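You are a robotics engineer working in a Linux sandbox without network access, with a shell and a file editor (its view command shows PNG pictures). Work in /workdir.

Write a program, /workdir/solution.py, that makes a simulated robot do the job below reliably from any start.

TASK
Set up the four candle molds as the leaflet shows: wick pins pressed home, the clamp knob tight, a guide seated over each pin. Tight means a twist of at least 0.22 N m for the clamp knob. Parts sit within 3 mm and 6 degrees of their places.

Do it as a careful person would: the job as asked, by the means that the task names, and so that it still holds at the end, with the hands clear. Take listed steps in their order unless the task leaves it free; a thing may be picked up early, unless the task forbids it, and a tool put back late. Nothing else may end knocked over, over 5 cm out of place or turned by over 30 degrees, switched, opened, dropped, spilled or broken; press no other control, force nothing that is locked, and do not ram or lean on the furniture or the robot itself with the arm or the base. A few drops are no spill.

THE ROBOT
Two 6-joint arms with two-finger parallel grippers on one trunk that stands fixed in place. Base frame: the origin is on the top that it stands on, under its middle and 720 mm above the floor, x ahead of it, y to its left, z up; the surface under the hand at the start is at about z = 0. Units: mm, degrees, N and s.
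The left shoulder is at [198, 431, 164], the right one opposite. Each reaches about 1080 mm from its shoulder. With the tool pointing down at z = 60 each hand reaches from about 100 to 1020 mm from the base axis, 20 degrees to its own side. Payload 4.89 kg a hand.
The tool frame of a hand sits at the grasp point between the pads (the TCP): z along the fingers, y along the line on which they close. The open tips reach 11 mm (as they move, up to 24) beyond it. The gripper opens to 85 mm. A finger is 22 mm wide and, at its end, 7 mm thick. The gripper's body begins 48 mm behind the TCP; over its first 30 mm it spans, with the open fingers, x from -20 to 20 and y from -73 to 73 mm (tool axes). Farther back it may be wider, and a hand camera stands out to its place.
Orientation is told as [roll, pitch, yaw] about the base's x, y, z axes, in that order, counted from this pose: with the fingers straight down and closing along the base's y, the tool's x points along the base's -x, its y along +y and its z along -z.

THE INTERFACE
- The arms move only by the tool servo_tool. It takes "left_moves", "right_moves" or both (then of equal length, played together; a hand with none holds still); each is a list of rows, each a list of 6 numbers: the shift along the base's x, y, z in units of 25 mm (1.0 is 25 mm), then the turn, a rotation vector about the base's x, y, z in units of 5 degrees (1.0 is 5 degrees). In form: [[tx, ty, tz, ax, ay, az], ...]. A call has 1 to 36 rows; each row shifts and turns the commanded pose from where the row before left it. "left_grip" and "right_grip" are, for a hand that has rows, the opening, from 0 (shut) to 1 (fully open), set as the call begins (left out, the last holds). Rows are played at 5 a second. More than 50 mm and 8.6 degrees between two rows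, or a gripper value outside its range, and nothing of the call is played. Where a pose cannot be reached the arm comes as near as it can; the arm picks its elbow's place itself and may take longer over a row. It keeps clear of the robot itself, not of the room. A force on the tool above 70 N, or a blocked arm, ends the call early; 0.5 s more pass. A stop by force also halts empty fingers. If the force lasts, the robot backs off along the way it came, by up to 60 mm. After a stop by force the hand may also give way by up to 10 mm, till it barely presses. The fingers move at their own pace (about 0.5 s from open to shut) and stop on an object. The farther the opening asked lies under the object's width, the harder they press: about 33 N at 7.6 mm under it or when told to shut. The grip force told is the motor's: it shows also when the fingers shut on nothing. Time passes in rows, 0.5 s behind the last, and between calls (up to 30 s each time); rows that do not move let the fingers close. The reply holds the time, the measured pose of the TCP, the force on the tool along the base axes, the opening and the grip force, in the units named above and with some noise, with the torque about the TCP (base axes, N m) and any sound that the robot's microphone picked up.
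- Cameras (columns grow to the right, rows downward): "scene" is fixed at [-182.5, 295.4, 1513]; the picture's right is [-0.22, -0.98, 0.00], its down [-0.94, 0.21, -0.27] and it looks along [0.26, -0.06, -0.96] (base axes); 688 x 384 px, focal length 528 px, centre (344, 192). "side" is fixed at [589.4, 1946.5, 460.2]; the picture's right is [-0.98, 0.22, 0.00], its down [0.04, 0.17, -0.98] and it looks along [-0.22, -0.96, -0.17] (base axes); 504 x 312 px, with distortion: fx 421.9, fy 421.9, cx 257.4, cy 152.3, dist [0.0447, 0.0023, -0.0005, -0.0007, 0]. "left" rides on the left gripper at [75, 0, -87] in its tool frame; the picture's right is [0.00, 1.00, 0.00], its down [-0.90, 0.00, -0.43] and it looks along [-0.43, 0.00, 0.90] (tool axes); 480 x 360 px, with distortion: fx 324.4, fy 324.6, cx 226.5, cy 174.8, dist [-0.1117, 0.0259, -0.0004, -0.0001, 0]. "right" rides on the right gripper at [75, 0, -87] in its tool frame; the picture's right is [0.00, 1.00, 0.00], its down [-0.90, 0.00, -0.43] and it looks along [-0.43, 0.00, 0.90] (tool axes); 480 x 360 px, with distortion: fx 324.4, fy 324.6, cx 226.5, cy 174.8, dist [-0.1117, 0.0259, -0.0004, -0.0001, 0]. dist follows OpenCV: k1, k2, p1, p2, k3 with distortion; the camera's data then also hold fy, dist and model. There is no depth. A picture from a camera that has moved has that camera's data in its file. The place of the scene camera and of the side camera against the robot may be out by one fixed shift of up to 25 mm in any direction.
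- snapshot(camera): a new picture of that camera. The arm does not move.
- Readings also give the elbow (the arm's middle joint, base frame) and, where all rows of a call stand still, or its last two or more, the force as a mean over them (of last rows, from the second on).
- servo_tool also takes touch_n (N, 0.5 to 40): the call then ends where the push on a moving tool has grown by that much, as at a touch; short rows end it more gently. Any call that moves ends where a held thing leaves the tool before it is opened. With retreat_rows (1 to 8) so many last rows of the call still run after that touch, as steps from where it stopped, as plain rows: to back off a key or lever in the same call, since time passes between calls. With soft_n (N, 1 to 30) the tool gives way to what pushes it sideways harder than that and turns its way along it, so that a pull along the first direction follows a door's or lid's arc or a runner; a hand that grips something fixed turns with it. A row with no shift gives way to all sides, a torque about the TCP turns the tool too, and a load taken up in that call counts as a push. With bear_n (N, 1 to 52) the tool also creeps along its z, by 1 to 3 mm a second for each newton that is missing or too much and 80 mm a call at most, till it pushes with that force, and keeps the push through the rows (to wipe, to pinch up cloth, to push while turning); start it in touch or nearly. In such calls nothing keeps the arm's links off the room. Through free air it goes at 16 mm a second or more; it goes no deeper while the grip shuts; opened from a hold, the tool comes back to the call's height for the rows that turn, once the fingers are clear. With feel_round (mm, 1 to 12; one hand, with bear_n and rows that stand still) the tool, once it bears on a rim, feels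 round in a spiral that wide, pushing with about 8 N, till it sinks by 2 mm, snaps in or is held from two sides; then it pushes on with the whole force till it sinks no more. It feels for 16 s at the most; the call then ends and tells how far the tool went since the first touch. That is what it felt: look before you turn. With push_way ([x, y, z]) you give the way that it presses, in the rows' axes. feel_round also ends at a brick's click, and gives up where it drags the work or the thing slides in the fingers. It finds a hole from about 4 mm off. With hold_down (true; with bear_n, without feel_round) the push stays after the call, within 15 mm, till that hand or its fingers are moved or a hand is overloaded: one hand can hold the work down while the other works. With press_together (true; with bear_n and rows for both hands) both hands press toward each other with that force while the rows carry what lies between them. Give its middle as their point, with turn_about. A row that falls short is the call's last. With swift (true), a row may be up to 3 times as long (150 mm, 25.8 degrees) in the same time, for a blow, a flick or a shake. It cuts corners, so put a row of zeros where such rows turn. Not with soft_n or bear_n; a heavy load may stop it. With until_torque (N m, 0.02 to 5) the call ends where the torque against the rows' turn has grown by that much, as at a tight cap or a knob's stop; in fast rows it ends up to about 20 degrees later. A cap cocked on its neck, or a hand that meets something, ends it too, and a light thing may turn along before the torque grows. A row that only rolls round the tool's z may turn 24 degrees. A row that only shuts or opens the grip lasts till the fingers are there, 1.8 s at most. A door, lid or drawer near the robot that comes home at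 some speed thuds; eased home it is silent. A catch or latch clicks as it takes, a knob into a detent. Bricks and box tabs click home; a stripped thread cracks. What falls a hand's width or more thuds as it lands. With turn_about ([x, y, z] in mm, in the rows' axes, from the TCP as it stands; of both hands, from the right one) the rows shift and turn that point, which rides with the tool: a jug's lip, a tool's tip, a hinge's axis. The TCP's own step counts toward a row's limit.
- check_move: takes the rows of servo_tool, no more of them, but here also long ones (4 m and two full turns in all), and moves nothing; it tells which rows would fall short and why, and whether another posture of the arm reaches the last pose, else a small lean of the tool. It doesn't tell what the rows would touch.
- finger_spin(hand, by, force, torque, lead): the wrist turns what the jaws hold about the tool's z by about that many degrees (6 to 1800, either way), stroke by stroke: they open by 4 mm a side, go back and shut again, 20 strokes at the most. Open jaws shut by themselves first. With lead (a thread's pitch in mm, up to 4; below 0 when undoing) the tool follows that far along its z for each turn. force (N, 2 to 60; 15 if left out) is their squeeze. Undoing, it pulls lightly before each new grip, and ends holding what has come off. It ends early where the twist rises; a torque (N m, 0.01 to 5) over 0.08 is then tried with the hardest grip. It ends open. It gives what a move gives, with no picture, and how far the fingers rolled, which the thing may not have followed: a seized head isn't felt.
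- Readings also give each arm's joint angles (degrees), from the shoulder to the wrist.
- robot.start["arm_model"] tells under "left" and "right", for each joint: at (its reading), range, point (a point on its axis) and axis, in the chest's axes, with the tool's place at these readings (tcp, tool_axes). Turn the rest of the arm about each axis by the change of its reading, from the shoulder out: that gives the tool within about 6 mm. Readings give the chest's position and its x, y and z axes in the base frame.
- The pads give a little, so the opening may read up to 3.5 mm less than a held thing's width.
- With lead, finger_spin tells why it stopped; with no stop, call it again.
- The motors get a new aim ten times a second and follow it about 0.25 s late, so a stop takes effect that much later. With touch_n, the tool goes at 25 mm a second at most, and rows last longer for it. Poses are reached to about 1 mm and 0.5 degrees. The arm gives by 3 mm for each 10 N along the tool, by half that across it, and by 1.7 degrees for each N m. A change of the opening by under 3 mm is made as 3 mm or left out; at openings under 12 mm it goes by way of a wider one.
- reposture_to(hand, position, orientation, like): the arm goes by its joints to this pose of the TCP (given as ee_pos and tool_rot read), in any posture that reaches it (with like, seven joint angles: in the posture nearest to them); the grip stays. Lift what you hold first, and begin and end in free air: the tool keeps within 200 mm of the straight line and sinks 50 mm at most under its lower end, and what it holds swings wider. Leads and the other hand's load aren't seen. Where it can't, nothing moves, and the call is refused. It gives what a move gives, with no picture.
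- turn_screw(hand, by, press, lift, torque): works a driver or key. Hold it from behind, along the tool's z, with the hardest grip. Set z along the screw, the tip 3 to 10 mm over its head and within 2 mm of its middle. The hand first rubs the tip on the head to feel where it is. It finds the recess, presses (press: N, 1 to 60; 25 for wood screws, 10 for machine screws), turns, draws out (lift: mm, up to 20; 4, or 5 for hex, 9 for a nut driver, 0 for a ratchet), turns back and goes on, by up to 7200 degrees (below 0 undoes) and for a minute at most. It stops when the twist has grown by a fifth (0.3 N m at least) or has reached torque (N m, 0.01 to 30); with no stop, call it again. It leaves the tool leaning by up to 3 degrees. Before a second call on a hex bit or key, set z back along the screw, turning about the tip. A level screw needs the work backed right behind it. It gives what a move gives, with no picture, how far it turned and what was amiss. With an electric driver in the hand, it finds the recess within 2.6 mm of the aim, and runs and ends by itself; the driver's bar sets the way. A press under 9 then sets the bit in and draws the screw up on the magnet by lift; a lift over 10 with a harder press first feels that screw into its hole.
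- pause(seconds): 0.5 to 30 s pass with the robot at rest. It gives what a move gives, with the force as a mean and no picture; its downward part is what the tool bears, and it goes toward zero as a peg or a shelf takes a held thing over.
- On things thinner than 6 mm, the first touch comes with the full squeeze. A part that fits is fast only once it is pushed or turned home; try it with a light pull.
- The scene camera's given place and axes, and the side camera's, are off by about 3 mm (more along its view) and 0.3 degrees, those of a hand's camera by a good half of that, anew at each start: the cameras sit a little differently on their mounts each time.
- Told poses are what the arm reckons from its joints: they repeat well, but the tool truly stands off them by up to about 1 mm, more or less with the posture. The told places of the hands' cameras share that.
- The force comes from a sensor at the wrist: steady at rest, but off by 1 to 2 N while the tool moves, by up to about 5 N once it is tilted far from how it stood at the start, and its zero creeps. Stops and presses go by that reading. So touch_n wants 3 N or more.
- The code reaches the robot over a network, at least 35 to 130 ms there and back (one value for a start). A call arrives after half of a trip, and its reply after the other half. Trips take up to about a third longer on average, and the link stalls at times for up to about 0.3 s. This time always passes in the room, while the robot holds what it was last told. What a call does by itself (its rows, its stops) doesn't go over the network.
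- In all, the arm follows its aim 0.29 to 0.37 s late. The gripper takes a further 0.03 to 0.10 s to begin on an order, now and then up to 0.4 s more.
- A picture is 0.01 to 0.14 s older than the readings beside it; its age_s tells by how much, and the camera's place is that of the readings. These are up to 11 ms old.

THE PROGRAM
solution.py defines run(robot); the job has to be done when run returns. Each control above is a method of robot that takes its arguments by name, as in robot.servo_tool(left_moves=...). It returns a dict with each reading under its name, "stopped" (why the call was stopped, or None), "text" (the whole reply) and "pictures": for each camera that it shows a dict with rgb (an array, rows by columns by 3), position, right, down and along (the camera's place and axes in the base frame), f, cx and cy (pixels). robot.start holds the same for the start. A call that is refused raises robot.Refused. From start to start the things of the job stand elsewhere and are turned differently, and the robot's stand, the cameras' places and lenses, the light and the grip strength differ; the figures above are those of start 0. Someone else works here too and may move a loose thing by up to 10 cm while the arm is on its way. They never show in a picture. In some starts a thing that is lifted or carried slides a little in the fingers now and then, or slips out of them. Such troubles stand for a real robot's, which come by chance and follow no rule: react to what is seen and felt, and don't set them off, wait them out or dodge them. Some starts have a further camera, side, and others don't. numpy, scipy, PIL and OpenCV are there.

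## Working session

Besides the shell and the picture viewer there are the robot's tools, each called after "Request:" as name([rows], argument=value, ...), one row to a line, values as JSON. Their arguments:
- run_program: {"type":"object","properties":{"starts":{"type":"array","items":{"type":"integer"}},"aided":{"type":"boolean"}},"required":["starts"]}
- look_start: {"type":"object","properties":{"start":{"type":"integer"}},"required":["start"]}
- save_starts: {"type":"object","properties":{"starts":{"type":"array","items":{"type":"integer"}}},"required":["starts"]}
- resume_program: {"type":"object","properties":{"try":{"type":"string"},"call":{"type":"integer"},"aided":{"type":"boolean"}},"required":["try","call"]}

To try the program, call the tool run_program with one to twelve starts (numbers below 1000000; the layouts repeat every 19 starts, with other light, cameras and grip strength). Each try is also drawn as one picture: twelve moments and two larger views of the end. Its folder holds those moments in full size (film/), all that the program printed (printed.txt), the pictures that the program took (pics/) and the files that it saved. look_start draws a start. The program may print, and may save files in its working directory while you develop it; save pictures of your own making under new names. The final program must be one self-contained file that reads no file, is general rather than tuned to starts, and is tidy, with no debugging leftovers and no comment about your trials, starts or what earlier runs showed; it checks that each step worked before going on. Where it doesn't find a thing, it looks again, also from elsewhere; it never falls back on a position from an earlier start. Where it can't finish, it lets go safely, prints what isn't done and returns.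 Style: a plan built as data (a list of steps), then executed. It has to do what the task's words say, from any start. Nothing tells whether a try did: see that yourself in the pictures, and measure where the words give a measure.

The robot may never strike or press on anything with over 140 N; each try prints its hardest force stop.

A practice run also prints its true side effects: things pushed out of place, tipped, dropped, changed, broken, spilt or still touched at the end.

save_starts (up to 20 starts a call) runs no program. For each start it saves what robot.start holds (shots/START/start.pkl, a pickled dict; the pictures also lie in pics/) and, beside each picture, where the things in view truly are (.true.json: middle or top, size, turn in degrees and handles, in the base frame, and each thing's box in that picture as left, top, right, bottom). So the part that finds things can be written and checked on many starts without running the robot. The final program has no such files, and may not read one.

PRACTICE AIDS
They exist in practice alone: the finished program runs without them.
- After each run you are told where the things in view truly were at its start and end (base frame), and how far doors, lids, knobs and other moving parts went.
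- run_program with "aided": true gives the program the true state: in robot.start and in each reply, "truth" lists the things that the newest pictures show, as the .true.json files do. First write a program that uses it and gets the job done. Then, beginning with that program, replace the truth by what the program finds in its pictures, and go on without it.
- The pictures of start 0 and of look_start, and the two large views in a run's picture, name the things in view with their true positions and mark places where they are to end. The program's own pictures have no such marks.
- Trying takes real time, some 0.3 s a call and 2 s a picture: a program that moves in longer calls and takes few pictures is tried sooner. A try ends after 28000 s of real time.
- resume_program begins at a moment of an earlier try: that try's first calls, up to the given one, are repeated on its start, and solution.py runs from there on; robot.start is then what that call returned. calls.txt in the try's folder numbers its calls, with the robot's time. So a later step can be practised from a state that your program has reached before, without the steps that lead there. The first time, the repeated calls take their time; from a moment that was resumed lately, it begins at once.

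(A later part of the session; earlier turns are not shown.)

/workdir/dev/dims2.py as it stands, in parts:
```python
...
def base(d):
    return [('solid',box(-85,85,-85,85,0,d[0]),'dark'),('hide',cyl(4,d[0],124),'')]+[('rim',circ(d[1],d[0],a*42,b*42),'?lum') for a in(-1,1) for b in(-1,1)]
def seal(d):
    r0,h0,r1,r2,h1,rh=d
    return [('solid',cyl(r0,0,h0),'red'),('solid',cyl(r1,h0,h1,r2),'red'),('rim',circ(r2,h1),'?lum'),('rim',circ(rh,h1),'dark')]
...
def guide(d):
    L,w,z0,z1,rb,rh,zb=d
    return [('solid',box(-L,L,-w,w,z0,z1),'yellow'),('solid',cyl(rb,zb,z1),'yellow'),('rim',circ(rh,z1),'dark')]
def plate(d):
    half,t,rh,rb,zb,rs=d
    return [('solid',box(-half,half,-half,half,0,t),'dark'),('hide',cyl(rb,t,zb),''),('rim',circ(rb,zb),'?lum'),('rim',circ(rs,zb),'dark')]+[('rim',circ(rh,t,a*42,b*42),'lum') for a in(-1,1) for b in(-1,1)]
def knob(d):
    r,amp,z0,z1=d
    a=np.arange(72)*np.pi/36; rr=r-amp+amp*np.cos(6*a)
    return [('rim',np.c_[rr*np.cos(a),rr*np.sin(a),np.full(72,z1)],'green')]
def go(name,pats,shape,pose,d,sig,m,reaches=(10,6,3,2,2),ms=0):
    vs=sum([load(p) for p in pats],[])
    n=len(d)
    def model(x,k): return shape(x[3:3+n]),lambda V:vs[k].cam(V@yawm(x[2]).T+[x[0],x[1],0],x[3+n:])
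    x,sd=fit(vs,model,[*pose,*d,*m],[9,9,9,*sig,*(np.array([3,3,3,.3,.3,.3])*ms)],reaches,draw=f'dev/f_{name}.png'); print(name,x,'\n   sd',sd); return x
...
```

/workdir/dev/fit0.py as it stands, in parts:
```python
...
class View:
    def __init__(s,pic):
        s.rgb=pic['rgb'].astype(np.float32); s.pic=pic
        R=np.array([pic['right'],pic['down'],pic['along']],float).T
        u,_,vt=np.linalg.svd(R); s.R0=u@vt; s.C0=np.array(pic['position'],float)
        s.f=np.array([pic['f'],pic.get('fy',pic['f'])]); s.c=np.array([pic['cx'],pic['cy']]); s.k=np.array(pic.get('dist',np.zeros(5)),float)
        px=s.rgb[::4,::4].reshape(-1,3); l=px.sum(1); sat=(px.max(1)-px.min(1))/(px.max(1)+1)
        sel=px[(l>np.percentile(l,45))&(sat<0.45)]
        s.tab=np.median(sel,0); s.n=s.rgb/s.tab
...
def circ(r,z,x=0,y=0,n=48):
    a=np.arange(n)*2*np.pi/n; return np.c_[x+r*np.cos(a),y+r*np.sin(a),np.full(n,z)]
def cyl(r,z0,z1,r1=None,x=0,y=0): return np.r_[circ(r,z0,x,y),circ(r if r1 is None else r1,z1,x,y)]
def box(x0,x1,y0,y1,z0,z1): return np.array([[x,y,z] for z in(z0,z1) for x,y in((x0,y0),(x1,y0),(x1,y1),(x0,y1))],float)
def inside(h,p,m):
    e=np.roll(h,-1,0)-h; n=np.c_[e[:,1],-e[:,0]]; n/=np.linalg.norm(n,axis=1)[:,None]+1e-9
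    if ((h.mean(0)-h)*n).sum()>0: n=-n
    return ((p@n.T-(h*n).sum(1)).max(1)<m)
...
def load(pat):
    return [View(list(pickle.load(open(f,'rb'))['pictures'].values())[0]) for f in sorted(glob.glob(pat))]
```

```bash
cd /workdir
cat > src/00_geometry.py <<'E'
# ---------------------------------------------------------------------------
# Geometry. Poses are 4 x 4 matrices in mm; angles are in degrees.
# ---------------------------------------------------------------------------

UP = np.array([0.0, 0.0, 1.0])
TOOL_DOWN = np.diag([-1.0, 1.0, -1.0, 1.0])


def shift(x=0.0, y=0.0, z=0.0):
    pose = np.eye(4)
    pose[:3, 3] = x, y, z
    return pose


def turn(x=0.0, y=0.0, z=0.0):
    """The pose turned by the rotation vector (x, y, z)."""
    pose = np.eye(4)
    pose[:3, :3] = cv2.Rodrigues(np.radians([x, y, z], dtype=float))[0]
    return pose


def inverse(pose):
    return np.linalg.inv(pose)


def apply(pose, points):
    return np.asarray(points, float) @ pose[:3, :3].T + pose[:3, 3]


def place_of(pose):
    return pose[..., :3, 3]


def yaw_of(pose):
    return np.degrees(np.arctan2(pose[1, 0], pose[0, 0]))


def tilt_of(pose):
    return np.degrees(np.arccos(np.clip(pose[2, 2], -1.0, 1.0)))


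def rotation_between(start, end):
    """The rotation vector, in base axes, that leads from one pose to another."""
    return Rotation.from_matrix(end[:3, :3] @ start[:3, :3].T).as_rotvec(degrees=True)


def wrap(angle, period=360.0):
    return (angle + period / 2) % period - period / 2


def length(vector):
    return np.linalg.norm(vector, axis=-1)


def apart(first, second):
    """The level distance between two poses."""
    return float(length((place_of(first) - place_of(second))[:2]))


def tool_at(x, y, z, yaw=0.0, lean=0.0):
    """A tool pose; lean swings the tool about the line on which the fingers close."""
    return shift(x, y, z) @ turn(z=yaw) @ turn(y=lean) @ TOOL_DOWN


def straight(start, end, step=10.0, swing=4.0):
    """Evenly spaced poses on the straight way between two poses, both included."""
    offset, rotation = place_of(end) - place_of(start), rotation_between(start, end)
    count = max(1, int(np.ceil(max(length(offset) / step, length(rotation) / swing))))
    share = np.linspace(0.0, 1.0, count + 1)[:, None]
    poses = np.tile(np.eye(4), (count + 1, 1, 1))
    poses[:, :3, :3] = Rotation.from_rotvec(share * rotation, degrees=True).as_matrix() @ start[:3, :3]
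    poses[:, :3, 3] = place_of(start) + share * offset
    return poses


def circle(radius, z, x=0.0, y=0.0, corners=40):
    angle = np.arange(corners) * 2 * np.pi / corners
    return np.c_[x + radius * np.cos(angle), y + radius * np.sin(angle), np.full(corners, float(z))]


def drum(radius, low, high, top_radius=None, x=0.0, y=0.0):
    return np.r_[circle(radius, low, x, y), circle(top_radius or radius, high, x, y)]


def brick(xs, ys, zs):
    return np.array([(x, y, z) for z in zs for x in xs for y in ys], float)


def beads(start, end, radius, count):
    """A row of spheres (x, y, z, radius)."""
    return np.c_[np.linspace(start, end, count), np.full(count, float(radius))]


@dataclass
class Block:
    """An obstacle: a box around its pose's origin, widened in its own x and y by a radius."""
    pose: np.ndarray
    half: tuple
    radius: float = 0.0


def block(pose, xs, ys, zs, radius=0.0):
    spans = np.array([xs, ys, zs], float)
    return Block(pose @ shift(*spans.mean(1)), tuple((spans[:, 1] - spans[:, 0]) / 2), radius)


def post(pose, radius, low, high):
    return block(pose, (0, 0), (0, 0), (low, high), radius)


def gap_to_blocks(spheres, blocks, horizon=60.0):
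    """The least distance between spheres (..., 4) and blocks, up to the horizon."""
    spheres = spheres.reshape(-1, 4)
    least = horizon
    for item in blocks:
        extent = np.abs(item.pose[:3, :3]) @ (np.array(item.half) + [item.radius, item.radius, 0.0])
        near = spheres[spheres[:, 2] - spheres[:, 3] < item.pose[2, 3] + extent[2] + least]
        near = near[(np.abs(near[:, :2] - item.pose[:2, 3]) - near[:, 3:] < extent[:2] + least).all(1)]
        if len(near):
            out = np.abs((near[:, :3] - item.pose[:3, 3]) @ item.pose[:3, :3]) - item.half
            side = length(np.maximum(out[:, :2], 0)) + np.minimum(out[:, :2].max(1), 0) - item.radius
            both = np.c_[side, out[:, 2]]
            gaps = length(np.maximum(both, 0)) + np.minimum(both.max(1), 0) - near[:, 3]
            least = min(least, gaps.min())
            if least < 0:
                break
    return least


def gap_between(first, second):
    """The least distance between two sets of spheres (..., n, 4), for each leading index."""
    offsets = first[..., :, None, :3] - second[..., None, :, :3]
    return (length(offsets) - first[..., :, None, 3] - second[..., None, :, 3]).min((-1, -2))


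E
cat > src/10_kinematics.py <<'E'
# ---------------------------------------------------------------------------
# The arms. A posture is (heading, reach, height, pitch, roll, twist): the
# first joint, the wrist's place in the arm's plane, the tool's lean within
# and out of that plane, and the last joint. The left arm mirrors the right.
# ---------------------------------------------------------------------------

UPPER_ARM, FOREARM, WRIST_ASIDE, WRIST_AHEAD, WRIST_TO_TCP = 425.0, 392.0, 134.0, 100.0, 242.0
FULL_OPENING = 85.0


def tip_depth(opening):
    """How far the finger tips reach beyond the TCP at this opening."""
    return float(np.sqrt(57.0 ** 2 - (opening / 2 - 5.0) ** 2)) - 32.5


def hand_spheres(opening):
    """Spheres in the tool frame that cover the fingers, the gripper's body and its camera."""
    tip, inner = tip_depth(opening), opening / 2
    rows = [beads((0, 0, -128), (0, 0, -100), 41, 2), beads((0, -24, -70), (0, 24, -70), 25, 3),
            beads((82, 0, -103), (82, 0, -103), 27, 1), beads((45, 0, -128), (62, 0, -118), 15, 2)]
    for side in (-1, 1):
        for out, back, radius, count in ((3.5, 3.5, 4, 4), (5, 12, 5, 3), (7, 22, 7.5, 2), (9, 34, 9, 2),
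                                         (11, 46, 12, 2), (22, 52, 10, 2)):
            edge = (11 if back < 40 else 17) - radius + 0.5
            y = side * (inner + out)
            rows.append(beads((-edge, y, tip - back), (edge, y, tip - back), radius, count))
        knuckle = side * (44 + 0.18 * opening)
        rows.append(beads((-7, knuckle, -62), (7, knuckle, -62), 16, 2))
        rows.append(beads((-5, knuckle * 0.9, -84), (5, knuckle * 0.9, -84), 17, 2))
    return np.vstack(rows)


def carried(poses, spheres):
    """Spheres given in the tool frame, at each of the tool poses."""
    centres = np.einsum("nij,kj->nki", poses[:, :3, :3], spheres[:, :3]) + poses[:, None, :3, 3]
    return np.concatenate([centres, np.broadcast_to(spheres[:, 3:], centres.shape[:2] + (1,))], 2)


class Kinematics:
    def __init__(self, shoulder):
        self.shoulder = np.array(shoulder, float)
        self.mirror = np.array([1.0, -np.sign(shoulder[1]), 1.0])

    def postures(self, poses):
        """The postures for tool poses; NaN where the wrist is too near the first axis."""
        poses = np.reshape(poses, (-1, 4, 4))
        tool_x, tool_z = poses[:, :3, 0] * self.mirror, poses[:, :3, 2] * self.mirror
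        wrist = (place_of(poses) - self.shoulder) * self.mirror - WRIST_TO_TCP * tool_z
        square = (wrist[:, :2] ** 2).sum(1) - WRIST_ASIDE ** 2
        reach = np.sqrt(np.where(square > 0, square, np.nan))
        heading = np.arctan2(wrist[:, 1], wrist[:, 0]) - np.arctan2(WRIST_ASIDE, reach)
        ahead, aside = self._plane(heading)
        link = np.cross(tool_z, aside)
        link /= length(link)[:, None]
        pitch = np.arctan2(-link[:, 2], (link * ahead).sum(1))
        roll = -np.arcsin(np.clip((tool_z * aside).sum(1), -1, 1))
        twist = np.arctan2((tool_x * np.cross(link, tool_z)).sum(1), -(tool_x * link).sum(1))
        return np.c_[wrap(np.degrees(heading)), reach, wrist[:, 2], np.degrees(np.c_[pitch, roll, twist])]

    @staticmethod
    def _plane(heading):
        cos, sin = np.cos(heading), np.sin(heading)
        return np.c_[cos, sin, 0 * cos], np.c_[-sin, cos, 0 * cos]

    def _frames(self, postures):
        heading, pitch, roll, twist = np.radians(postures[:, [0, 3, 4, 5]]).T[:, :, None]
        ahead, aside = self._plane(heading[:, 0])
        link = np.cos(pitch) * ahead - np.sin(pitch) * UP
        tool_z = -np.cos(roll) * (np.sin(pitch) * ahead + np.cos(pitch) * UP) - np.sin(roll) * aside
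        tool_x = -np.cos(twist) * link + np.sin(twist) * np.cross(link, tool_z)
        wrist = postures[:, 1:2] * ahead + postures[:, 2:3] * UP + WRIST_ASIDE * aside
        return ahead, aside, link, tool_x, tool_z, wrist

    def poses(self, postures):
        _, _, _, tool_x, tool_z, wrist = self._frames(np.reshape(postures, (-1, 6)))
        poses = np.tile(np.eye(4), (len(wrist), 1, 1))
        poses[:, :3, 0], poses[:, :3, 2] = tool_x * self.mirror, tool_z * self.mirror
        poses[:, :3, 1] = np.cross(poses[:, :3, 2], poses[:, :3, 0])
        poses[:, :3, 3] = (wrist + WRIST_TO_TCP * tool_z) * self.mirror + self.shoulder
        return poses

    def links(self, postures):
        """Spheres (postures, n, 4) on the column, upper arm, forearm and wrist; None beyond the joints."""
        postures = np.reshape(postures, (-1, 6))
        if not np.isfinite(postures).all():
            return None
        ahead, aside, link, _, tool_z, wrist = self._frames(postures)
        end = wrist - WRIST_AHEAD * link - WRIST_ASIDE * aside
        out, high = (end * ahead).sum(1), end[:, 2]
        bend = np.arccos(np.clip((out ** 2 + high ** 2 - UPPER_ARM ** 2 - FOREARM ** 2)
                                 / (2 * UPPER_ARM * FOREARM), -1, 1))
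        lift = np.arctan2(out, high) - np.arctan2(FOREARM * np.sin(bend), UPPER_ARM + FOREARM * np.cos(bend))
        joints = np.c_[postures[:, 0], np.degrees(np.c_[lift, bend, lift + bend]), postures[:, 4:]]
        joints[:, 3] -= postures[:, 3]
        if (joints < (-165, -90, 20, -60, -62, -171)).any() or (joints > (165, 107, 161, 265, 62, 171)).any():
            return None
        elbow = UPPER_ARM * (np.sin(lift)[:, None] * ahead + np.cos(lift)[:, None] * UP)
        zero = 0 * elbow

        def rod(start, stop, radius, count):
            centres = np.linspace(start, stop, count, axis=1) * self.mirror + self.shoulder
            return np.concatenate([centres, np.full(centres.shape[:2] + (1,), float(radius))], 2)

        return {
            "column": rod(zero - 130 * UP, zero + 15 * UP, 62, 5),
            "upper arm": np.concatenate([rod(75 * aside, 145 * aside, 62, 3),
                                         rod(138 * aside, elbow + 138 * aside, 51, 11)[:, 1:-1],
                                         rod(elbow + 15 * aside, elbow + 145 * aside, 62, 4)], 1),
            "forearm": rod(elbow + 7 * aside, end + 7 * aside, 42, 11)[:, 1:],
            "wrist": np.concatenate([rod(end - 15 * aside, end + 100 * aside, 42, 4),
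                                     rod(wrist - 115 * link, wrist - 35 * link, 42, 3),
                                     rod(wrist - 15 * tool_z, wrist + 75 * tool_z, 42, 3)], 1)}


E
cat > dev/hdr.py <<'E'
from dataclasses import dataclass, field
import cv2
import numpy as np
from scipy.spatial import ConvexHull
from scipy.spatial.transform import Rotation
E
cat dev/hdr.py src/00* src/10* > solution.py; cat >> solution.py <<'E'
import pickle,re
def run(robot):
    s=robot.start; rng=np.random.default_rng(1); out=[]
    for h in('left','right'):
        k=Kinematics((60,420 if h=='left' else -420,164))
        T0=tool_at(*s[h+'_ee_pos']); c0=k.postures(T0)[0]
        for n in range(90):
            head=rng.uniform(-40,0) if n<60 else 0
            if n<60:
                c1=np.array([head,480,rng.uniform(60,330),rng.choice([0,0,20,35,50,-20]),rng.choice([0,0,0,-30,30,45,-45]),rng.uniform(-165,165)])
                cs=[c1-[0,12*i,0,0,0,0] for i in range(30)]
                Ts=list(k.poses(np.linspace(c0,c1,6)[1:-1]))+list(k.poses(np.array(cs)))
            else:
                a=rng.uniform(0,100)*(1 if h=='left' else -1); z=rng.choice([25,45,90,130,200,300]); d=np.array([np.cos(np.radians(a)),np.sin(np.radians(a))])
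                r0=220 if abs(a)<45 else 180
                if abs(a)>60: continue
                yaw=rng.uniform(-180,180)
                Tl=[tool_at(*(d*(260-8*i)),z,yaw) for i in range(30)]
                cs=k.postures(np.array(Tl))
                if abs(cs[:,5]).max()>165: continue
                Ts=list(k.poses(np.linspace(c0,cs[0],6)[1:-1]))+Tl
            rows=[];p=T0
            for T in Ts: rows.append([float(v) for v in np.r_[(T[:3,3]-p[:3,3])/25,rotation_between(p,T)/5]]); p=T
            try: o=robot.check_move(**{h+'_moves':rows})
            except robot.Refused as e: print(e); continue
            out.append((h,n,np.array(Ts),o['text']))
    pickle.dump(out,open('chk.pkl','wb'))
E
```

```text
(no output)
```

Request:
run_program(starts=[6], aided=true)

```text
start 6: the program ran to its end; ended at 8 s after 151 calls; force stops 0; side effects: none; picture: runs/008_start6/film.png
truly, at the start (base frame, mm): mold base middle [270.0, 192.0, 62.0], turned -83.0 degrees; rubber seal middle [90.0, 233.0, 12.0], turned 50.0 degrees; mold tube middle [320.0, 455.0, 38.0], turned 9.0 degrees; pin guide middle [70.0, 92.0, 10.0], turned 116.0 degrees; rubber seal middle [340.0, 612.0, 12.0], turned -115.0 degrees; mold tube middle [446.0, 195.0, 38.0], turned -117.0 degrees; pin guide middle [382.0, 23.0, 10.0], turned 100.0 degrees; rubber seal middle [296.0, 365.0, 12.0], turned 86.0 degrees; mold tube middle [430.0, 524.0, 38.0], turned 150.0 degrees; pin guide middle [213.0, 362.0, 10.0], turned -48.0 degrees; rubber seal middle [233.0, 518.0, 12.0], turned -70.0 degrees; mold tube middle [83.0, 550.0, 38.0], turned -42.0 degrees; pin guide middle [436.0, -10.0, 10.0], turned 53.0 degrees; clamp plate middle [403.0, -256.0, 12.0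], turned -17.0 degrees; clamp knob middle [436.0, 63.0, 13.0], turned -58.0 degrees; pillar candle middle [690.0, -300.0, 60.0], turned -90.0 degrees
truly, at the end (base frame, mm): mold base middle [270.0, 192.0, 62.0], turned -83.0 degrees; rubber seal middle [90.0, 233.0, 12.0], turned 50.0 degrees; mold tube middle [320.0, 455.0, 38.0], turned 9.0 degrees; pin guide middle [70.0, 92.0, 10.0], turned 116.0 degrees; rubber seal middle [340.0, 612.0, 12.0], turned -115.0 degrees; mold tube middle [446.0, 195.0, 38.0], turned -117.0 degrees; pin guide middle [382.0, 23.0, 10.0], turned 100.0 degrees; rubber seal middle [296.0, 365.0, 12.0], turned 86.0 degrees; mold tube middle [430.0, 524.0, 38.0], turned 150.0 degrees; pin guide middle [213.0, 362.0, 10.0], turned -48.0 degrees; rubber seal middle [233.0, 518.0, 12.0], turned -70.0 degrees; mold tube middle [83.0, 550.0, 38.0], turned -42.0 degrees; pin guide middle [436.0, -10.0, 10.0], turned 53.0 degrees; clamp plate middle [403.0, -256.0, 12.0], turned -17.0 degrees; clamp knob middle [436.0, 63.0, 13.0], turned -58.0 degrees; pillar candle middle [690.0, -300.0, 60.0], turned -90.0 degrees
```

```bash
cd /workdir; cat dev/hdr.py src/00* src/10* > dev/k.py; cat > dev/chk.py <<'E'
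import sys,pickle,re; sys.path.insert(0,'dev')
from k import *
np.set_printoptions(linewidth=200,suppress=True,precision=0)
I=np.eye(4)
mast=[post(I,48,0,60),block(I,(-90,65),(-25,25),(70,108)),block(shift(0,0,100)@turn(y=-15),(-18,18),(-18,18),(0,1000))]
rows=[]
for h,n,Ts,text in pickle.load(open('runs/008_start6/chk.pkl','rb')):
    k=Kinematics((60,420 if h=='left' else -420,164))
    m=re.search(r'\(row (\d+): ([^;]*); short by ([\d.]+)',text)
    if not m: print(h,n,text[:60]); continue
    i=int(m[1])-1
    if i<5: continue
    d=Ts[i-1][:3,3]-Ts[i][:3,3]; T=Ts[i].copy(); T[:3,3]+=d/length(d)*min(float(m[3]),length(d))
    c=k.postures(T); L=k.links(c)
    if L is None: rows.append((n>=60,-99,'joint '+m[2])); continue
    H=carried(T[None],hand_spheres(85))
    g=[gap_between(H,L['column'])[0],gap_between(H,L['upper arm'])[0],gap_between(H,L['forearm'])[0],gap_between(L['wrist'],L['column'])[0],gap_between(L['wrist'],L['upper arm'])[0],gap_between(L['forearm'],L['column'])[0],gap_to_blocks(H,mast,200),gap_to_blocks(L['wrist'],mast,200)]
    rows.append((n>=60,min(g),f'{np.argmin(g)} {np.array(g)} {c[0]} {m[2][-12:]}'))
from collections import Counter
print(Counter(r[2] for r in rows if r[1]==-99))
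for mastrow in(False,True):
    R=sorted([r for r in rows if r[0]==mastrow and r[1]>-99],key=lambda r:-r[1])
    print(len(R),np.percentile([r[1] for r in R],[0,10,25,50,75,90,100]))
    for r in R[:12]: print(round(r[1]),r[2])
E
python3 dev/chk.py
```

```text
left 0 every row is in reach
left 1 every row is in reach
left 3 every row is in reach
left 6 every row is in reach
left 7 every row is in reach
left 9 every row is in reach
left 10 every row is in reach
left 12 every row is in reach
left 14 every row is in reach
left 17 every row is in reach
left 19 every row is in reach
left 28 every row is in reach
left 30 every row is in reach
left 33 every row is in reach
left 34 every row is in reach
left 36 every row is in reach
left 40 every row is in reach
left 42 every row is in reach
left 47 every row is in reach
left 51 every row is in reach
left 53 every row is in reach
left 55 every row is in reach
left 56 every row is in reach
left 58 every row is in reach
left 59 every row is in reach
left 73 every row is in reach
left 78 every row is in reach
left 86 every row is in reach
right 2 every row is in reach
right 7 every row is in reach
right 10 every row is in reach
right 11 every row is in reach
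right 14 every row is in reach
right 15 every row is in reach
right 16 every row is in reach
right 18 every row is in reach
right 19 every row is in reach
right 20 every row is in reach
right 29 every row is in reach
right 31 every row is in reach
right 32 every row is in reach
right 35 every row is in reach
right 39 every row is in reach
right 42 every row is in reach
right 43 every row is in reach
right 47 every row is in reach
right 48 every row is in reach
right 52 every row is in reach
right 56 every row is in reach
right 57 every row is in reach
right 58 every row is in reach
right 63 every row is in reach
right 64 every row is in reach
right 85 every row is in reach
Counter()
72 [ 4. 11. 17. 24. 34. 37. 39.]
39 0 [ 39.  53.  48.  65.  64.  64. 200. 200.] [ -20.  207.   70.   35.   45. -148.] robot's body
39 4 [194. 108. 161.  40.  39.  39. 200. 200.] [-14. 159. 176. -20. -45.  44.] robot's body
38 4 [150.  40. 149.  40.  38.  40. 200. 200.] [-32. 191. 126.   0. -30.   7.] robot's body
38 5 [107.  52. 115.  39.  41.  38. 200. 200.] [-19. 161. 143.  -0.  -0. 146.] robot's body
38 1 [131.  38. 149.  68.  62.  68. 169. 200.] [-10. 168. 136.  20. -30. 159.] robot's body
38 5 [ 42.  43.  63.  39.  39.  38. 200. 200.] [-14. 175. 135.   0.  30. -93.] robot's body
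38 5 [175.  90. 161.  38.  39.  38. 200. 200.] [-29. 171. 137.  -0. -45. 152.] robot's body
37 4 [ 95.  76. 115.  39.  37.  38. 200. 200.] [  -0.  189.  126.   -0.   -0. -141.] robot's body
37 4 [122.  96. 100.  39.  37.  38. 200. 200.] [-35. 171. 169. -20.   0. -78.] robot's body
37 5 [ 73.  95.  48.  38.  39.  37. 200. 200.] [  -1.  137.  184.  -20.   45. -147.] robot's body
37 5 [140. 104. 115.  37.  37.  37. 200. 200.] [-18. 156. 175. -20.  -0. 154.] robot's body
37 1 [132.  37. 149.  86.  67.  85. 200. 200.] [-27. 161. 158.  20. -30. 141.] robot's body
24 [-26. -21. -17.  -8.  -1.  10.  21.]
21 6 [281. 262. 113. 288. 228. 246.  21.  38.] [ 75. 390. 278.  -0.  -0. -96.] robot's body
19 6 [287. 258.  95. 283. 225. 243.  19.  38.] [ 75. 384. 278.  -0.  -0. -70.] robot's body
12 6 [283. 253.  97. 244. 199. 217.  12.  33.] [ 73. 389. 208.  -0.  -0. -73.] robot's body
4 6 [256. 240. 111. 280. 223. 241.   4.  67.] [ 70. 379. 278.  -0.  -0. -10.] robot's body
4 6 [305. 282. 101. 357. 262. 282.   4.  67.] [ 75. 384. 378.  -0.  -0. -23.] robot's body
3 6 [276. 258.  93. 246. 200. 218.   3.  25.] [ 75. 391. 208.  -0.  -0. -65.] robot's body
-2 6 [215. 192. 110. 198. 166. 182.  -2.   6.] [ 75. 360. 168.  -0.  -0. -11.] robot's body
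-2 6 [254. 249.  91. 194. 160. 178.  -2.  47.] [ 66. 384. 103.  -0.  -0. -54.] robot's body
-3 6 [249. 211. 115. 247. 205. 220.  -3.  62.] [ 71. 333. 278.  -0.  -0. 118.] robot's body
-4 6 [236. 196. 115. 195. 166. 180.  -4.  59.] [ 68. 328. 208.  -0.  -0. 119.] robot's body
-6 6 [251. 218. 115. 194. 161. 179.  -6.  49.] [ 65. 385. 103.  -0.  -0.  11.] robot's body
-7 6 [283. 263. 115. 250. 203. 221.  -7.  30.] [ 74. 396. 208.  -0.  -0.  49.] robot's body
```

```bash
cd /workdir
cat > src/20_vision.py <<'E'
# ---------------------------------------------------------------------------
# Pictures, and fitting a shape's edges to them.
# ---------------------------------------------------------------------------

# Weights on a picture's colours, once these are divided by the table's colour.
CHANNELS = {"dark": (-1 / 3, -1 / 3, -1 / 3), "light": (1 / 3, 1 / 3, 1 / 3), "either": (1 / 3, 1 / 3, 1 / 3),
            "red": (1, -1, 0), "yellow": (0.5, 0.5, -1), "green": (-1, 1, 0), "wood": (1, 0, -1),
            "paper": (0, 0, 1)}
TABLE_TINT = np.array([0.05, -0.205])


def camera_pose(picture):
    left, _, right = np.linalg.svd(np.array([picture["right"], picture["down"], picture["along"]], float).T)
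    pose = shift(*picture["position"])
    pose[:3, :3] = left @ right
    return pose


def tints_of(colours):
    """The logarithms of red and blue against green, which shade leaves alone."""
    return np.log((colours[..., ::2] + 0.02) / (colours[..., 1:2] + 0.02))


def table_tint(picture):
    """The commonest bright beige of a picture, which is the table under this camera's cast."""
    colours = cv2.blur(picture["rgb"].astype(np.float32) / 170, (5, 5))[::3, ::3].reshape(-1, 3)
    tints = tints_of(colours[colours.mean(1) > 0.5])
    tint = TABLE_TINT
    for width in (0.16, 0.1, 0.06, 0.04):
        near = tints[length(tints - tint) < width]
        tint = np.median(near, 0) if len(near) > 50 else tint
    return tint


class View:
    """A picture with its camera, its colours taken against the table's."""

    def __init__(self, picture, tint, mount=np.eye(4)):
        self.pose = camera_pose(picture) @ mount
        self.focal = np.array([picture["f"], picture.get("fy", picture["f"])], float)
        self.centre = np.array([picture["cx"], picture["cy"]], float)
        self.distortion = np.array(picture.get("dist", np.zeros(5)), float)
        colours = picture["rgb"].astype(np.float32) / (170 * np.exp([tint[0], 0, tint[1]])).astype(np.float32)
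        coarse = cv2.blur(colours, (3, 3))[::3, ::3]
        table = coarse.mean(2)[(length(tints_of(coarse)) < 0.06) & (coarse.mean(2) > 0.45)]
        self.colours = colours / np.float32(np.percentile(table, 60) if len(table) > 200 else 1.0)
        self.size = np.array(colours.shape[1::-1])
        self.blind = np.zeros(colours.shape[:2], np.uint8)

    @property
    def eye(self):
        return place_of(self.pose)

    def channel(self, name):
        return self.colours @ np.array(CHANNELS[name], np.float32)

    def local(self, points):
        return (np.asarray(points, float) - self.eye) @ self.pose[:3, :3]

    def lens(self, local):
        """Pixels of points in the camera's frame; what is far outside the field stays outside."""
        flat = local[..., :2] / np.maximum(local[..., 2:], 1e-3)
        flat = flat / np.maximum(length(flat)[..., None] / 3.0, 1.0)
        x, y = flat[..., 0], flat[..., 1]
        k1, k2, p1, p2, k3 = self.distortion
        r = np.minimum(x * x + y * y, 2.0)
        gain = 1 + r * (k1 + r * (k2 + r * k3))
        return np.stack([x * gain + 2 * p1 * x * y + p2 * (r + 2 * x * x),
                         y * gain + p1 * (r + 2 * y * y) + 2 * p2 * x * y], -1) * self.focal + self.centre

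    def pixels(self, points):
        return self.lens(self.local(points))

    def on_level(self, pixels, z):
        """Where the rays of pixels meet the height z; NaN for those that don't."""
        matrix = np.array([[self.focal[0], 0, self.centre[0]], [0, self.focal[1], self.centre[1]], [0, 0, 1]])
        flat = cv2.undistortPoints(np.reshape(pixels, (-1, 1, 2)).astype(float), matrix, self.distortion)[:, 0]
        rays = np.c_[flat, np.ones(len(flat))] @ self.pose[:3, :3].T
        return self.eye + rays * ((z - self.eye[2]) / np.where(rays[:, 2] < -0.05, rays[:, 2], np.nan))[:, None]

    def shows(self, pixels, border=3):
        inside = ((pixels >= border) & (pixels < self.size - 1 - border)).all(-1)
        columns, rows = np.moveaxis(np.clip(pixels, 0, self.size - 1).round().astype(int), -1, 0)
        return inside & (self.blind[rows, columns] == 0)

    def read(self, image, pixels):
        """An image's values at pixels (rows, columns, 2), between its own."""
        return cv2.remap(image, pixels.astype(np.float32), None, cv2.INTER_CUBIC, borderMode=cv2.BORDER_REPLICATE)

    def silhouette(self, bodies, grow=0):
        """The mask of convex bodies, each given by its corners in the base frame."""
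        mask = np.zeros_like(self.blind)
        for corners in bodies:
            local = self.local(corners)
            local = local[local[:, 2] > 10]
            if len(local) >= 3:
                flat = np.c_[local[:, :2] / local[:, 2:], np.ones(len(local))]
                hull = flat[cv2.convexHull(flat[:, :2].astype(np.float32), returnPoints=False)[:, 0]]
                outline = np.linspace(hull, np.roll(hull, -1, 0), 6, endpoint=False, axis=1).reshape(-1, 3)
                cv2.fillPoly(mask, [np.round(self.lens(outline) * 8).astype(np.int32)], 1, shift=3)
        return cv2.dilate(mask, np.ones((2 * grow + 1,) * 2, np.uint8)) if grow else mask

    def without(self, mask):
        """The same picture with more of it left out."""
        view = copy.copy(self)
        view.blind = self.blind | mask
        return view


class Solid:
    """A convex body; its outline stands out in the channel, or it only hides things."""

    def __init__(self, corners, channel=None):
        self.corners, self.channel = np.asarray(corners, float), channel
        self.planes = np.unique(ConvexHull(self.corners).equations.round(5), axis=0)

    def entered(self, eye, points, inset):
        """How far along the rays from the eye to the points the body begins; inf where they miss it."""
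        room = -(self.planes[:, :3] @ eye + self.planes[:, 3] + inset)
        slope = (points - eye) @ self.planes[:, :3].T
        share = room / np.where(np.abs(slope) < 1e-9, 1e-9, slope)
        first = np.where(slope < 0, share, -np.inf).max(1)
        return np.where(first < np.where(slope >= 0, share, np.inf).min(1), first, np.inf)


@dataclass
class Shape:
    """Convex solids, and rims: closed lines whose inside stands out in a channel."""
    solids: list
    rims: list = field(default_factory=list)

    def moved(self, pose):
        return Shape([Solid(apply(pose, solid.corners), solid.channel) for solid in self.solids],
                     [(apply(pose, line), channel) for line, channel in self.rims])

    def __add__(self, other):
        return Shape(self.solids + other.solids, self.rims + other.rims)

    def bodies(self, pose):
        return [apply(pose, solid.corners) for solid in self.solids]

    def edges(self, pose, view, spacing=3.0):
        """For each line: points on its visible stretches, their tangents (own frame), and its channel."""
        eye = apply(inverse(pose), view.eye)
        lines = [(solid.corners, solid.channel, solid) for solid in self.solids if solid.channel]
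        for corners, channel, owner in lines + [(line, channel, None) for line, channel in self.rims]:
            local = view.local(apply(pose, corners))
            if local[:, 2].min() < 15:
                continue
            flat = (local[:, :2] / local[:, 2:] * view.focal).astype(np.float32)
            order = cv2.convexHull(flat, returnPoints=False)[:, 0] if owner else np.arange(len(flat))
            if cv2.contourArea(flat[order], oriented=True) < 0:
                order = order[::-1]
            following = np.roll(order, -1)
            spans = length(flat[following] - flat[order]).astype(float)
            ends = np.cumsum(spans)
            marks = np.arange(spacing / 2, ends[-1], max(spacing, ends[-1] / 400))
            side = np.searchsorted(ends, marks)
            tangents = (corners[following] - corners[order])[side]
            points = corners[following][side] - tangents * ((ends[side] - marks) / spans[side])[:, None]
            keep = np.ones(len(points), bool)
            for solid in self.solids:
                if solid is not owner:
                    merges = owner is not None and solid.channel == channel
                    keep &= solid.entered(eye, points, -0.3 if merges else 0.3) >= (np.inf if merges else 0.999)
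            if keep.any():
                yield points[keep], tangents[keep], channel


@dataclass
class Fit:
    pose: np.ndarray
    match: float            # the share of the visible edges that lie on the picture's edges
    seen: float             # the share of the edges that the pictures could show
    mount: np.ndarray       # the correction of the camera's place, where that was fitted too

    def good(self, match=0.6, seen=0.3):
        return self.match >= match and self.seen >= seen


def nearest_edges(shape, pose, view, reach):
    """Pairs the shape's edge points with the picture's edges within so many pixels across them."""
    found, total = [], 0
    steps = np.arange(-reach - 1.5, reach + 1.6, 0.5)
    for points, tangents, channel in shape.edges(pose, view):
        total += len(points)
        pixels = view.pixels(apply(pose, points))
        keep = view.shows(pixels)
        if not keep.any():
            continue
        points, pixels = points[keep], pixels[keep]
        along = view.pixels(apply(pose, points + 1e-3 * tangents[keep])) - pixels
        along /= length(along)[:, None] + 1e-12
        outward = np.c_[along[:, 1], -along[:, 0]]
        image = view.channel(channel)
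        across = pixels[:, None] + steps[:, None] * outward[:, None]
        profile = sum(view.read(image, across + aside * along[:, None]) for aside in (-1, 0, 1)) / 3
        drop = profile[:, :-2] - profile[:, 2:]
        drop = (drop[:, :-2] + 2 * drop[:, 1:-1] + drop[:, 2:]) / 4
        drop = np.abs(drop) if channel == "either" else drop
        peaks = (drop[:, 1:-1] >= drop[:, :-2]) & (drop[:, 1:-1] >= drop[:, 2:])
        merit = peaks * drop[:, 1:-1] * np.exp(-0.5 * (steps[3:-3] / reach) ** 2)
        best, rows = merit.argmax(1) + 1, np.arange(len(points))
        before, peak, after = drop[rows, best - 1], drop[rows, best], drop[rows, best + 1]
        offset = steps[best + 2] + 0.25 * (before - after) / np.minimum(before - 2 * peak + after, -1e-6)
        weight = np.where(merit.max(1) > 0, np.clip((peak - 0.008) / 0.04, 0, 1), 0)
        found.append((points, pixels + outward * np.clip(offset, -reach, reach)[:, None], outward, weight))
    if not found:
        return np.zeros((0, 3)), np.zeros((0, 2)), np.zeros((0, 2)), np.zeros(0), total
    return (*map(np.concatenate, zip(*found)), total)


def fit_shape(shape, guess, views, slack, reaches=(8, 4, 2, 2), pivot=None, mount_slack=(0,) * 6):
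    """Moves a shape till its edges lie on those of the pictures.

    slack says how far it may shift along and turn about the axes of pivot (by default the base's axes at
    the shape's origin); mount_slack the same for the camera on its mount.
    """
    pivot = shift(*place_of(guess)) if pivot is None else pivot
    relative = inverse(pivot) @ guess
    spread = np.array([*slack, *mount_slack, 0.3], float)
    free = np.nonzero(spread)[0]
    values = np.zeros(13)

    def state(values):
        return (pivot @ shift(*values[:3]) @ turn(*values[3:6]) @ relative,
                shift(*values[6:9]) @ turn(*values[9:12]))

    def misses(values, pairs):
        pose, mount = state(values)
        return np.concatenate([
            ((view.lens(apply(inverse(view.pose @ mount) @ pose, points)) - edges) * outward).sum(1) + values[12]
            for view, (points, edges, outward, _, _) in zip(views, pairs)])

    for reach in reaches:
        pose, mount = state(values)
        remounted = [copy.copy(view) for view in views]
        for view in remounted:
            view.pose = view.pose @ mount
        pairs = [nearest_edges(shape, pose, view, reach) for view in remounted]
        strength = np.concatenate([pair[3] for pair in pairs])
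        if strength.sum() < 5:
            return Fit(pose, 0.0, len(strength) / max(1, sum(pair[4] for pair in pairs)), mount)
        miss = misses(values, pairs)
        slopes = np.stack([(misses(values + 0.01 * np.eye(13)[i], pairs) - miss) / 0.01 for i in free], 1)
        step = np.zeros(len(free))
        for width in (1.0, 0.5, 0.3, 0.25, 0.25):
            weight = strength / (1 + ((miss + slopes @ step) / (reach * width)) ** 2)
            normal = slopes.T @ (slopes * weight[:, None]) + np.diag(spread[free] ** -2.0)
            step = -np.linalg.solve(normal, slopes.T @ (weight * miss) + values[free] / spread[free] ** 2)
        values[free] += step
    hits = (np.abs(misses(values, pairs)) < 1.0) & (strength > 0.15)
    pose, mount = state(values)
    return Fit(pose, float(hits.mean()), len(hits) / sum(pair[4] for pair in pairs), mount)


E
cat > dev/hdr.py <<'E'
import copy
import itertools
from dataclasses import dataclass, field

import cv2
import numpy as np
from scipy.spatial import ConvexHull
from scipy.spatial.transform import Rotation

E
cat > dev/dims3.py <<'E'
import sys; sys.path.insert(0,'dev')
from fit0 import *
import importlib
exec(open('dev/dims2.py').read().split("R='runs/004")[0].split("from fit0 import *")[1])
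def knob(d):
    r,amp,z0,z1,rb=d
    out=[]
    for k in range(6):
        a=np.radians(np.arange(-30,31,5)); rr=r-amp+amp*np.cos(6*a); a=a+k*np.pi/3
        xy=np.r_[np.c_[rr*np.cos(a),rr*np.sin(a)],[[-3*np.cos(k*np.pi/3),-3*np.sin(k*np.pi/3)]]]
        out.append(('solid',np.r_[np.c_[xy,np.full(len(xy),z0)],np.c_[xy,np.full(len(xy),z1)]],'green'))
    return out
def rack(d):
    L,w0,h0,w1,h1=d
    return [('solid',box(-L,L,-w0,w0,0,h0),'wood'),('solid',box(-L,L,-w1,w1,h0,h1),'wood')]
def tube(d):
    ri,ro,rc,z0,z1=d
    return [('rim',circ(ri,75),'dark'),('solid',cyl(rc,z0,z1),'?lum'),('solid',cyl(ro,0,75),'?lum')]
R='runs/004_start1/'
m=np.array([-0.45,0.05,0.5,-0.2,0.255,-0.12])
go('knob',[R+'knob?.pkl'],knob,[186,-38,124],[19,1.5,10,26,11],[3,3,3,3,.01],m,ms=0.1)
go('rack',[R+'rack?.pkl',R+'knob[12].pkl'],rack,[218,-189,-85],[80,25,6,15,35],[3,3,3,3,3],m,ms=0.1)
go('tube',[R+'tube?.pkl'],tube,[273,505,0],[21.7,23.7,27,62,65],[.3,.3,.3,3,3],np.array([-0.1,-1.6,-3.2,-.2,.14,.13]),ms=.5,reaches=(5,3,2,2))
cv2.imwrite('dev/a.png',np.vstack([cv2.imread(f'dev/f_{n}.png') for n in('knob','rack','tube')]))
E
python3 dev/dims3.py
```

```text
n 250 mad 0.188
knob [186.575 -37.724 123.92   18.593   1.444  13.148  26.409  11.     -0.446   0.216   0.499  -0.204   0.255  -0.12 ] 
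   sd [0.165 0.121 0.361 0.086 0.059 0.307 0.282 0.01  0.168 0.139 0.3   0.029 0.029 0.03 ]
n 558 mad 0.168
rack [ 218.067 -187.706  -84.601   79.754   24.928    4.718   14.787   35.541   -0.851    0.483    0.398   -0.198    0.214   -0.097] 
   sd [0.277 0.272 0.057 0.125 0.086 0.459 0.114 0.209 0.257 0.255 0.26  0.028 0.027 0.028]
n 646 mad 0.251
tube [272.791 506.37   -3.556  22.042  24.035  27.295  64.458  60.089   0.035  -1.594  -2.957  -0.18    0.055   0.096] 
   sd [1.508 0.202 1.651 0.094 0.113 0.127 0.465 0.554 1.479 0.406 0.611 0.106 0.105 0.114]
```

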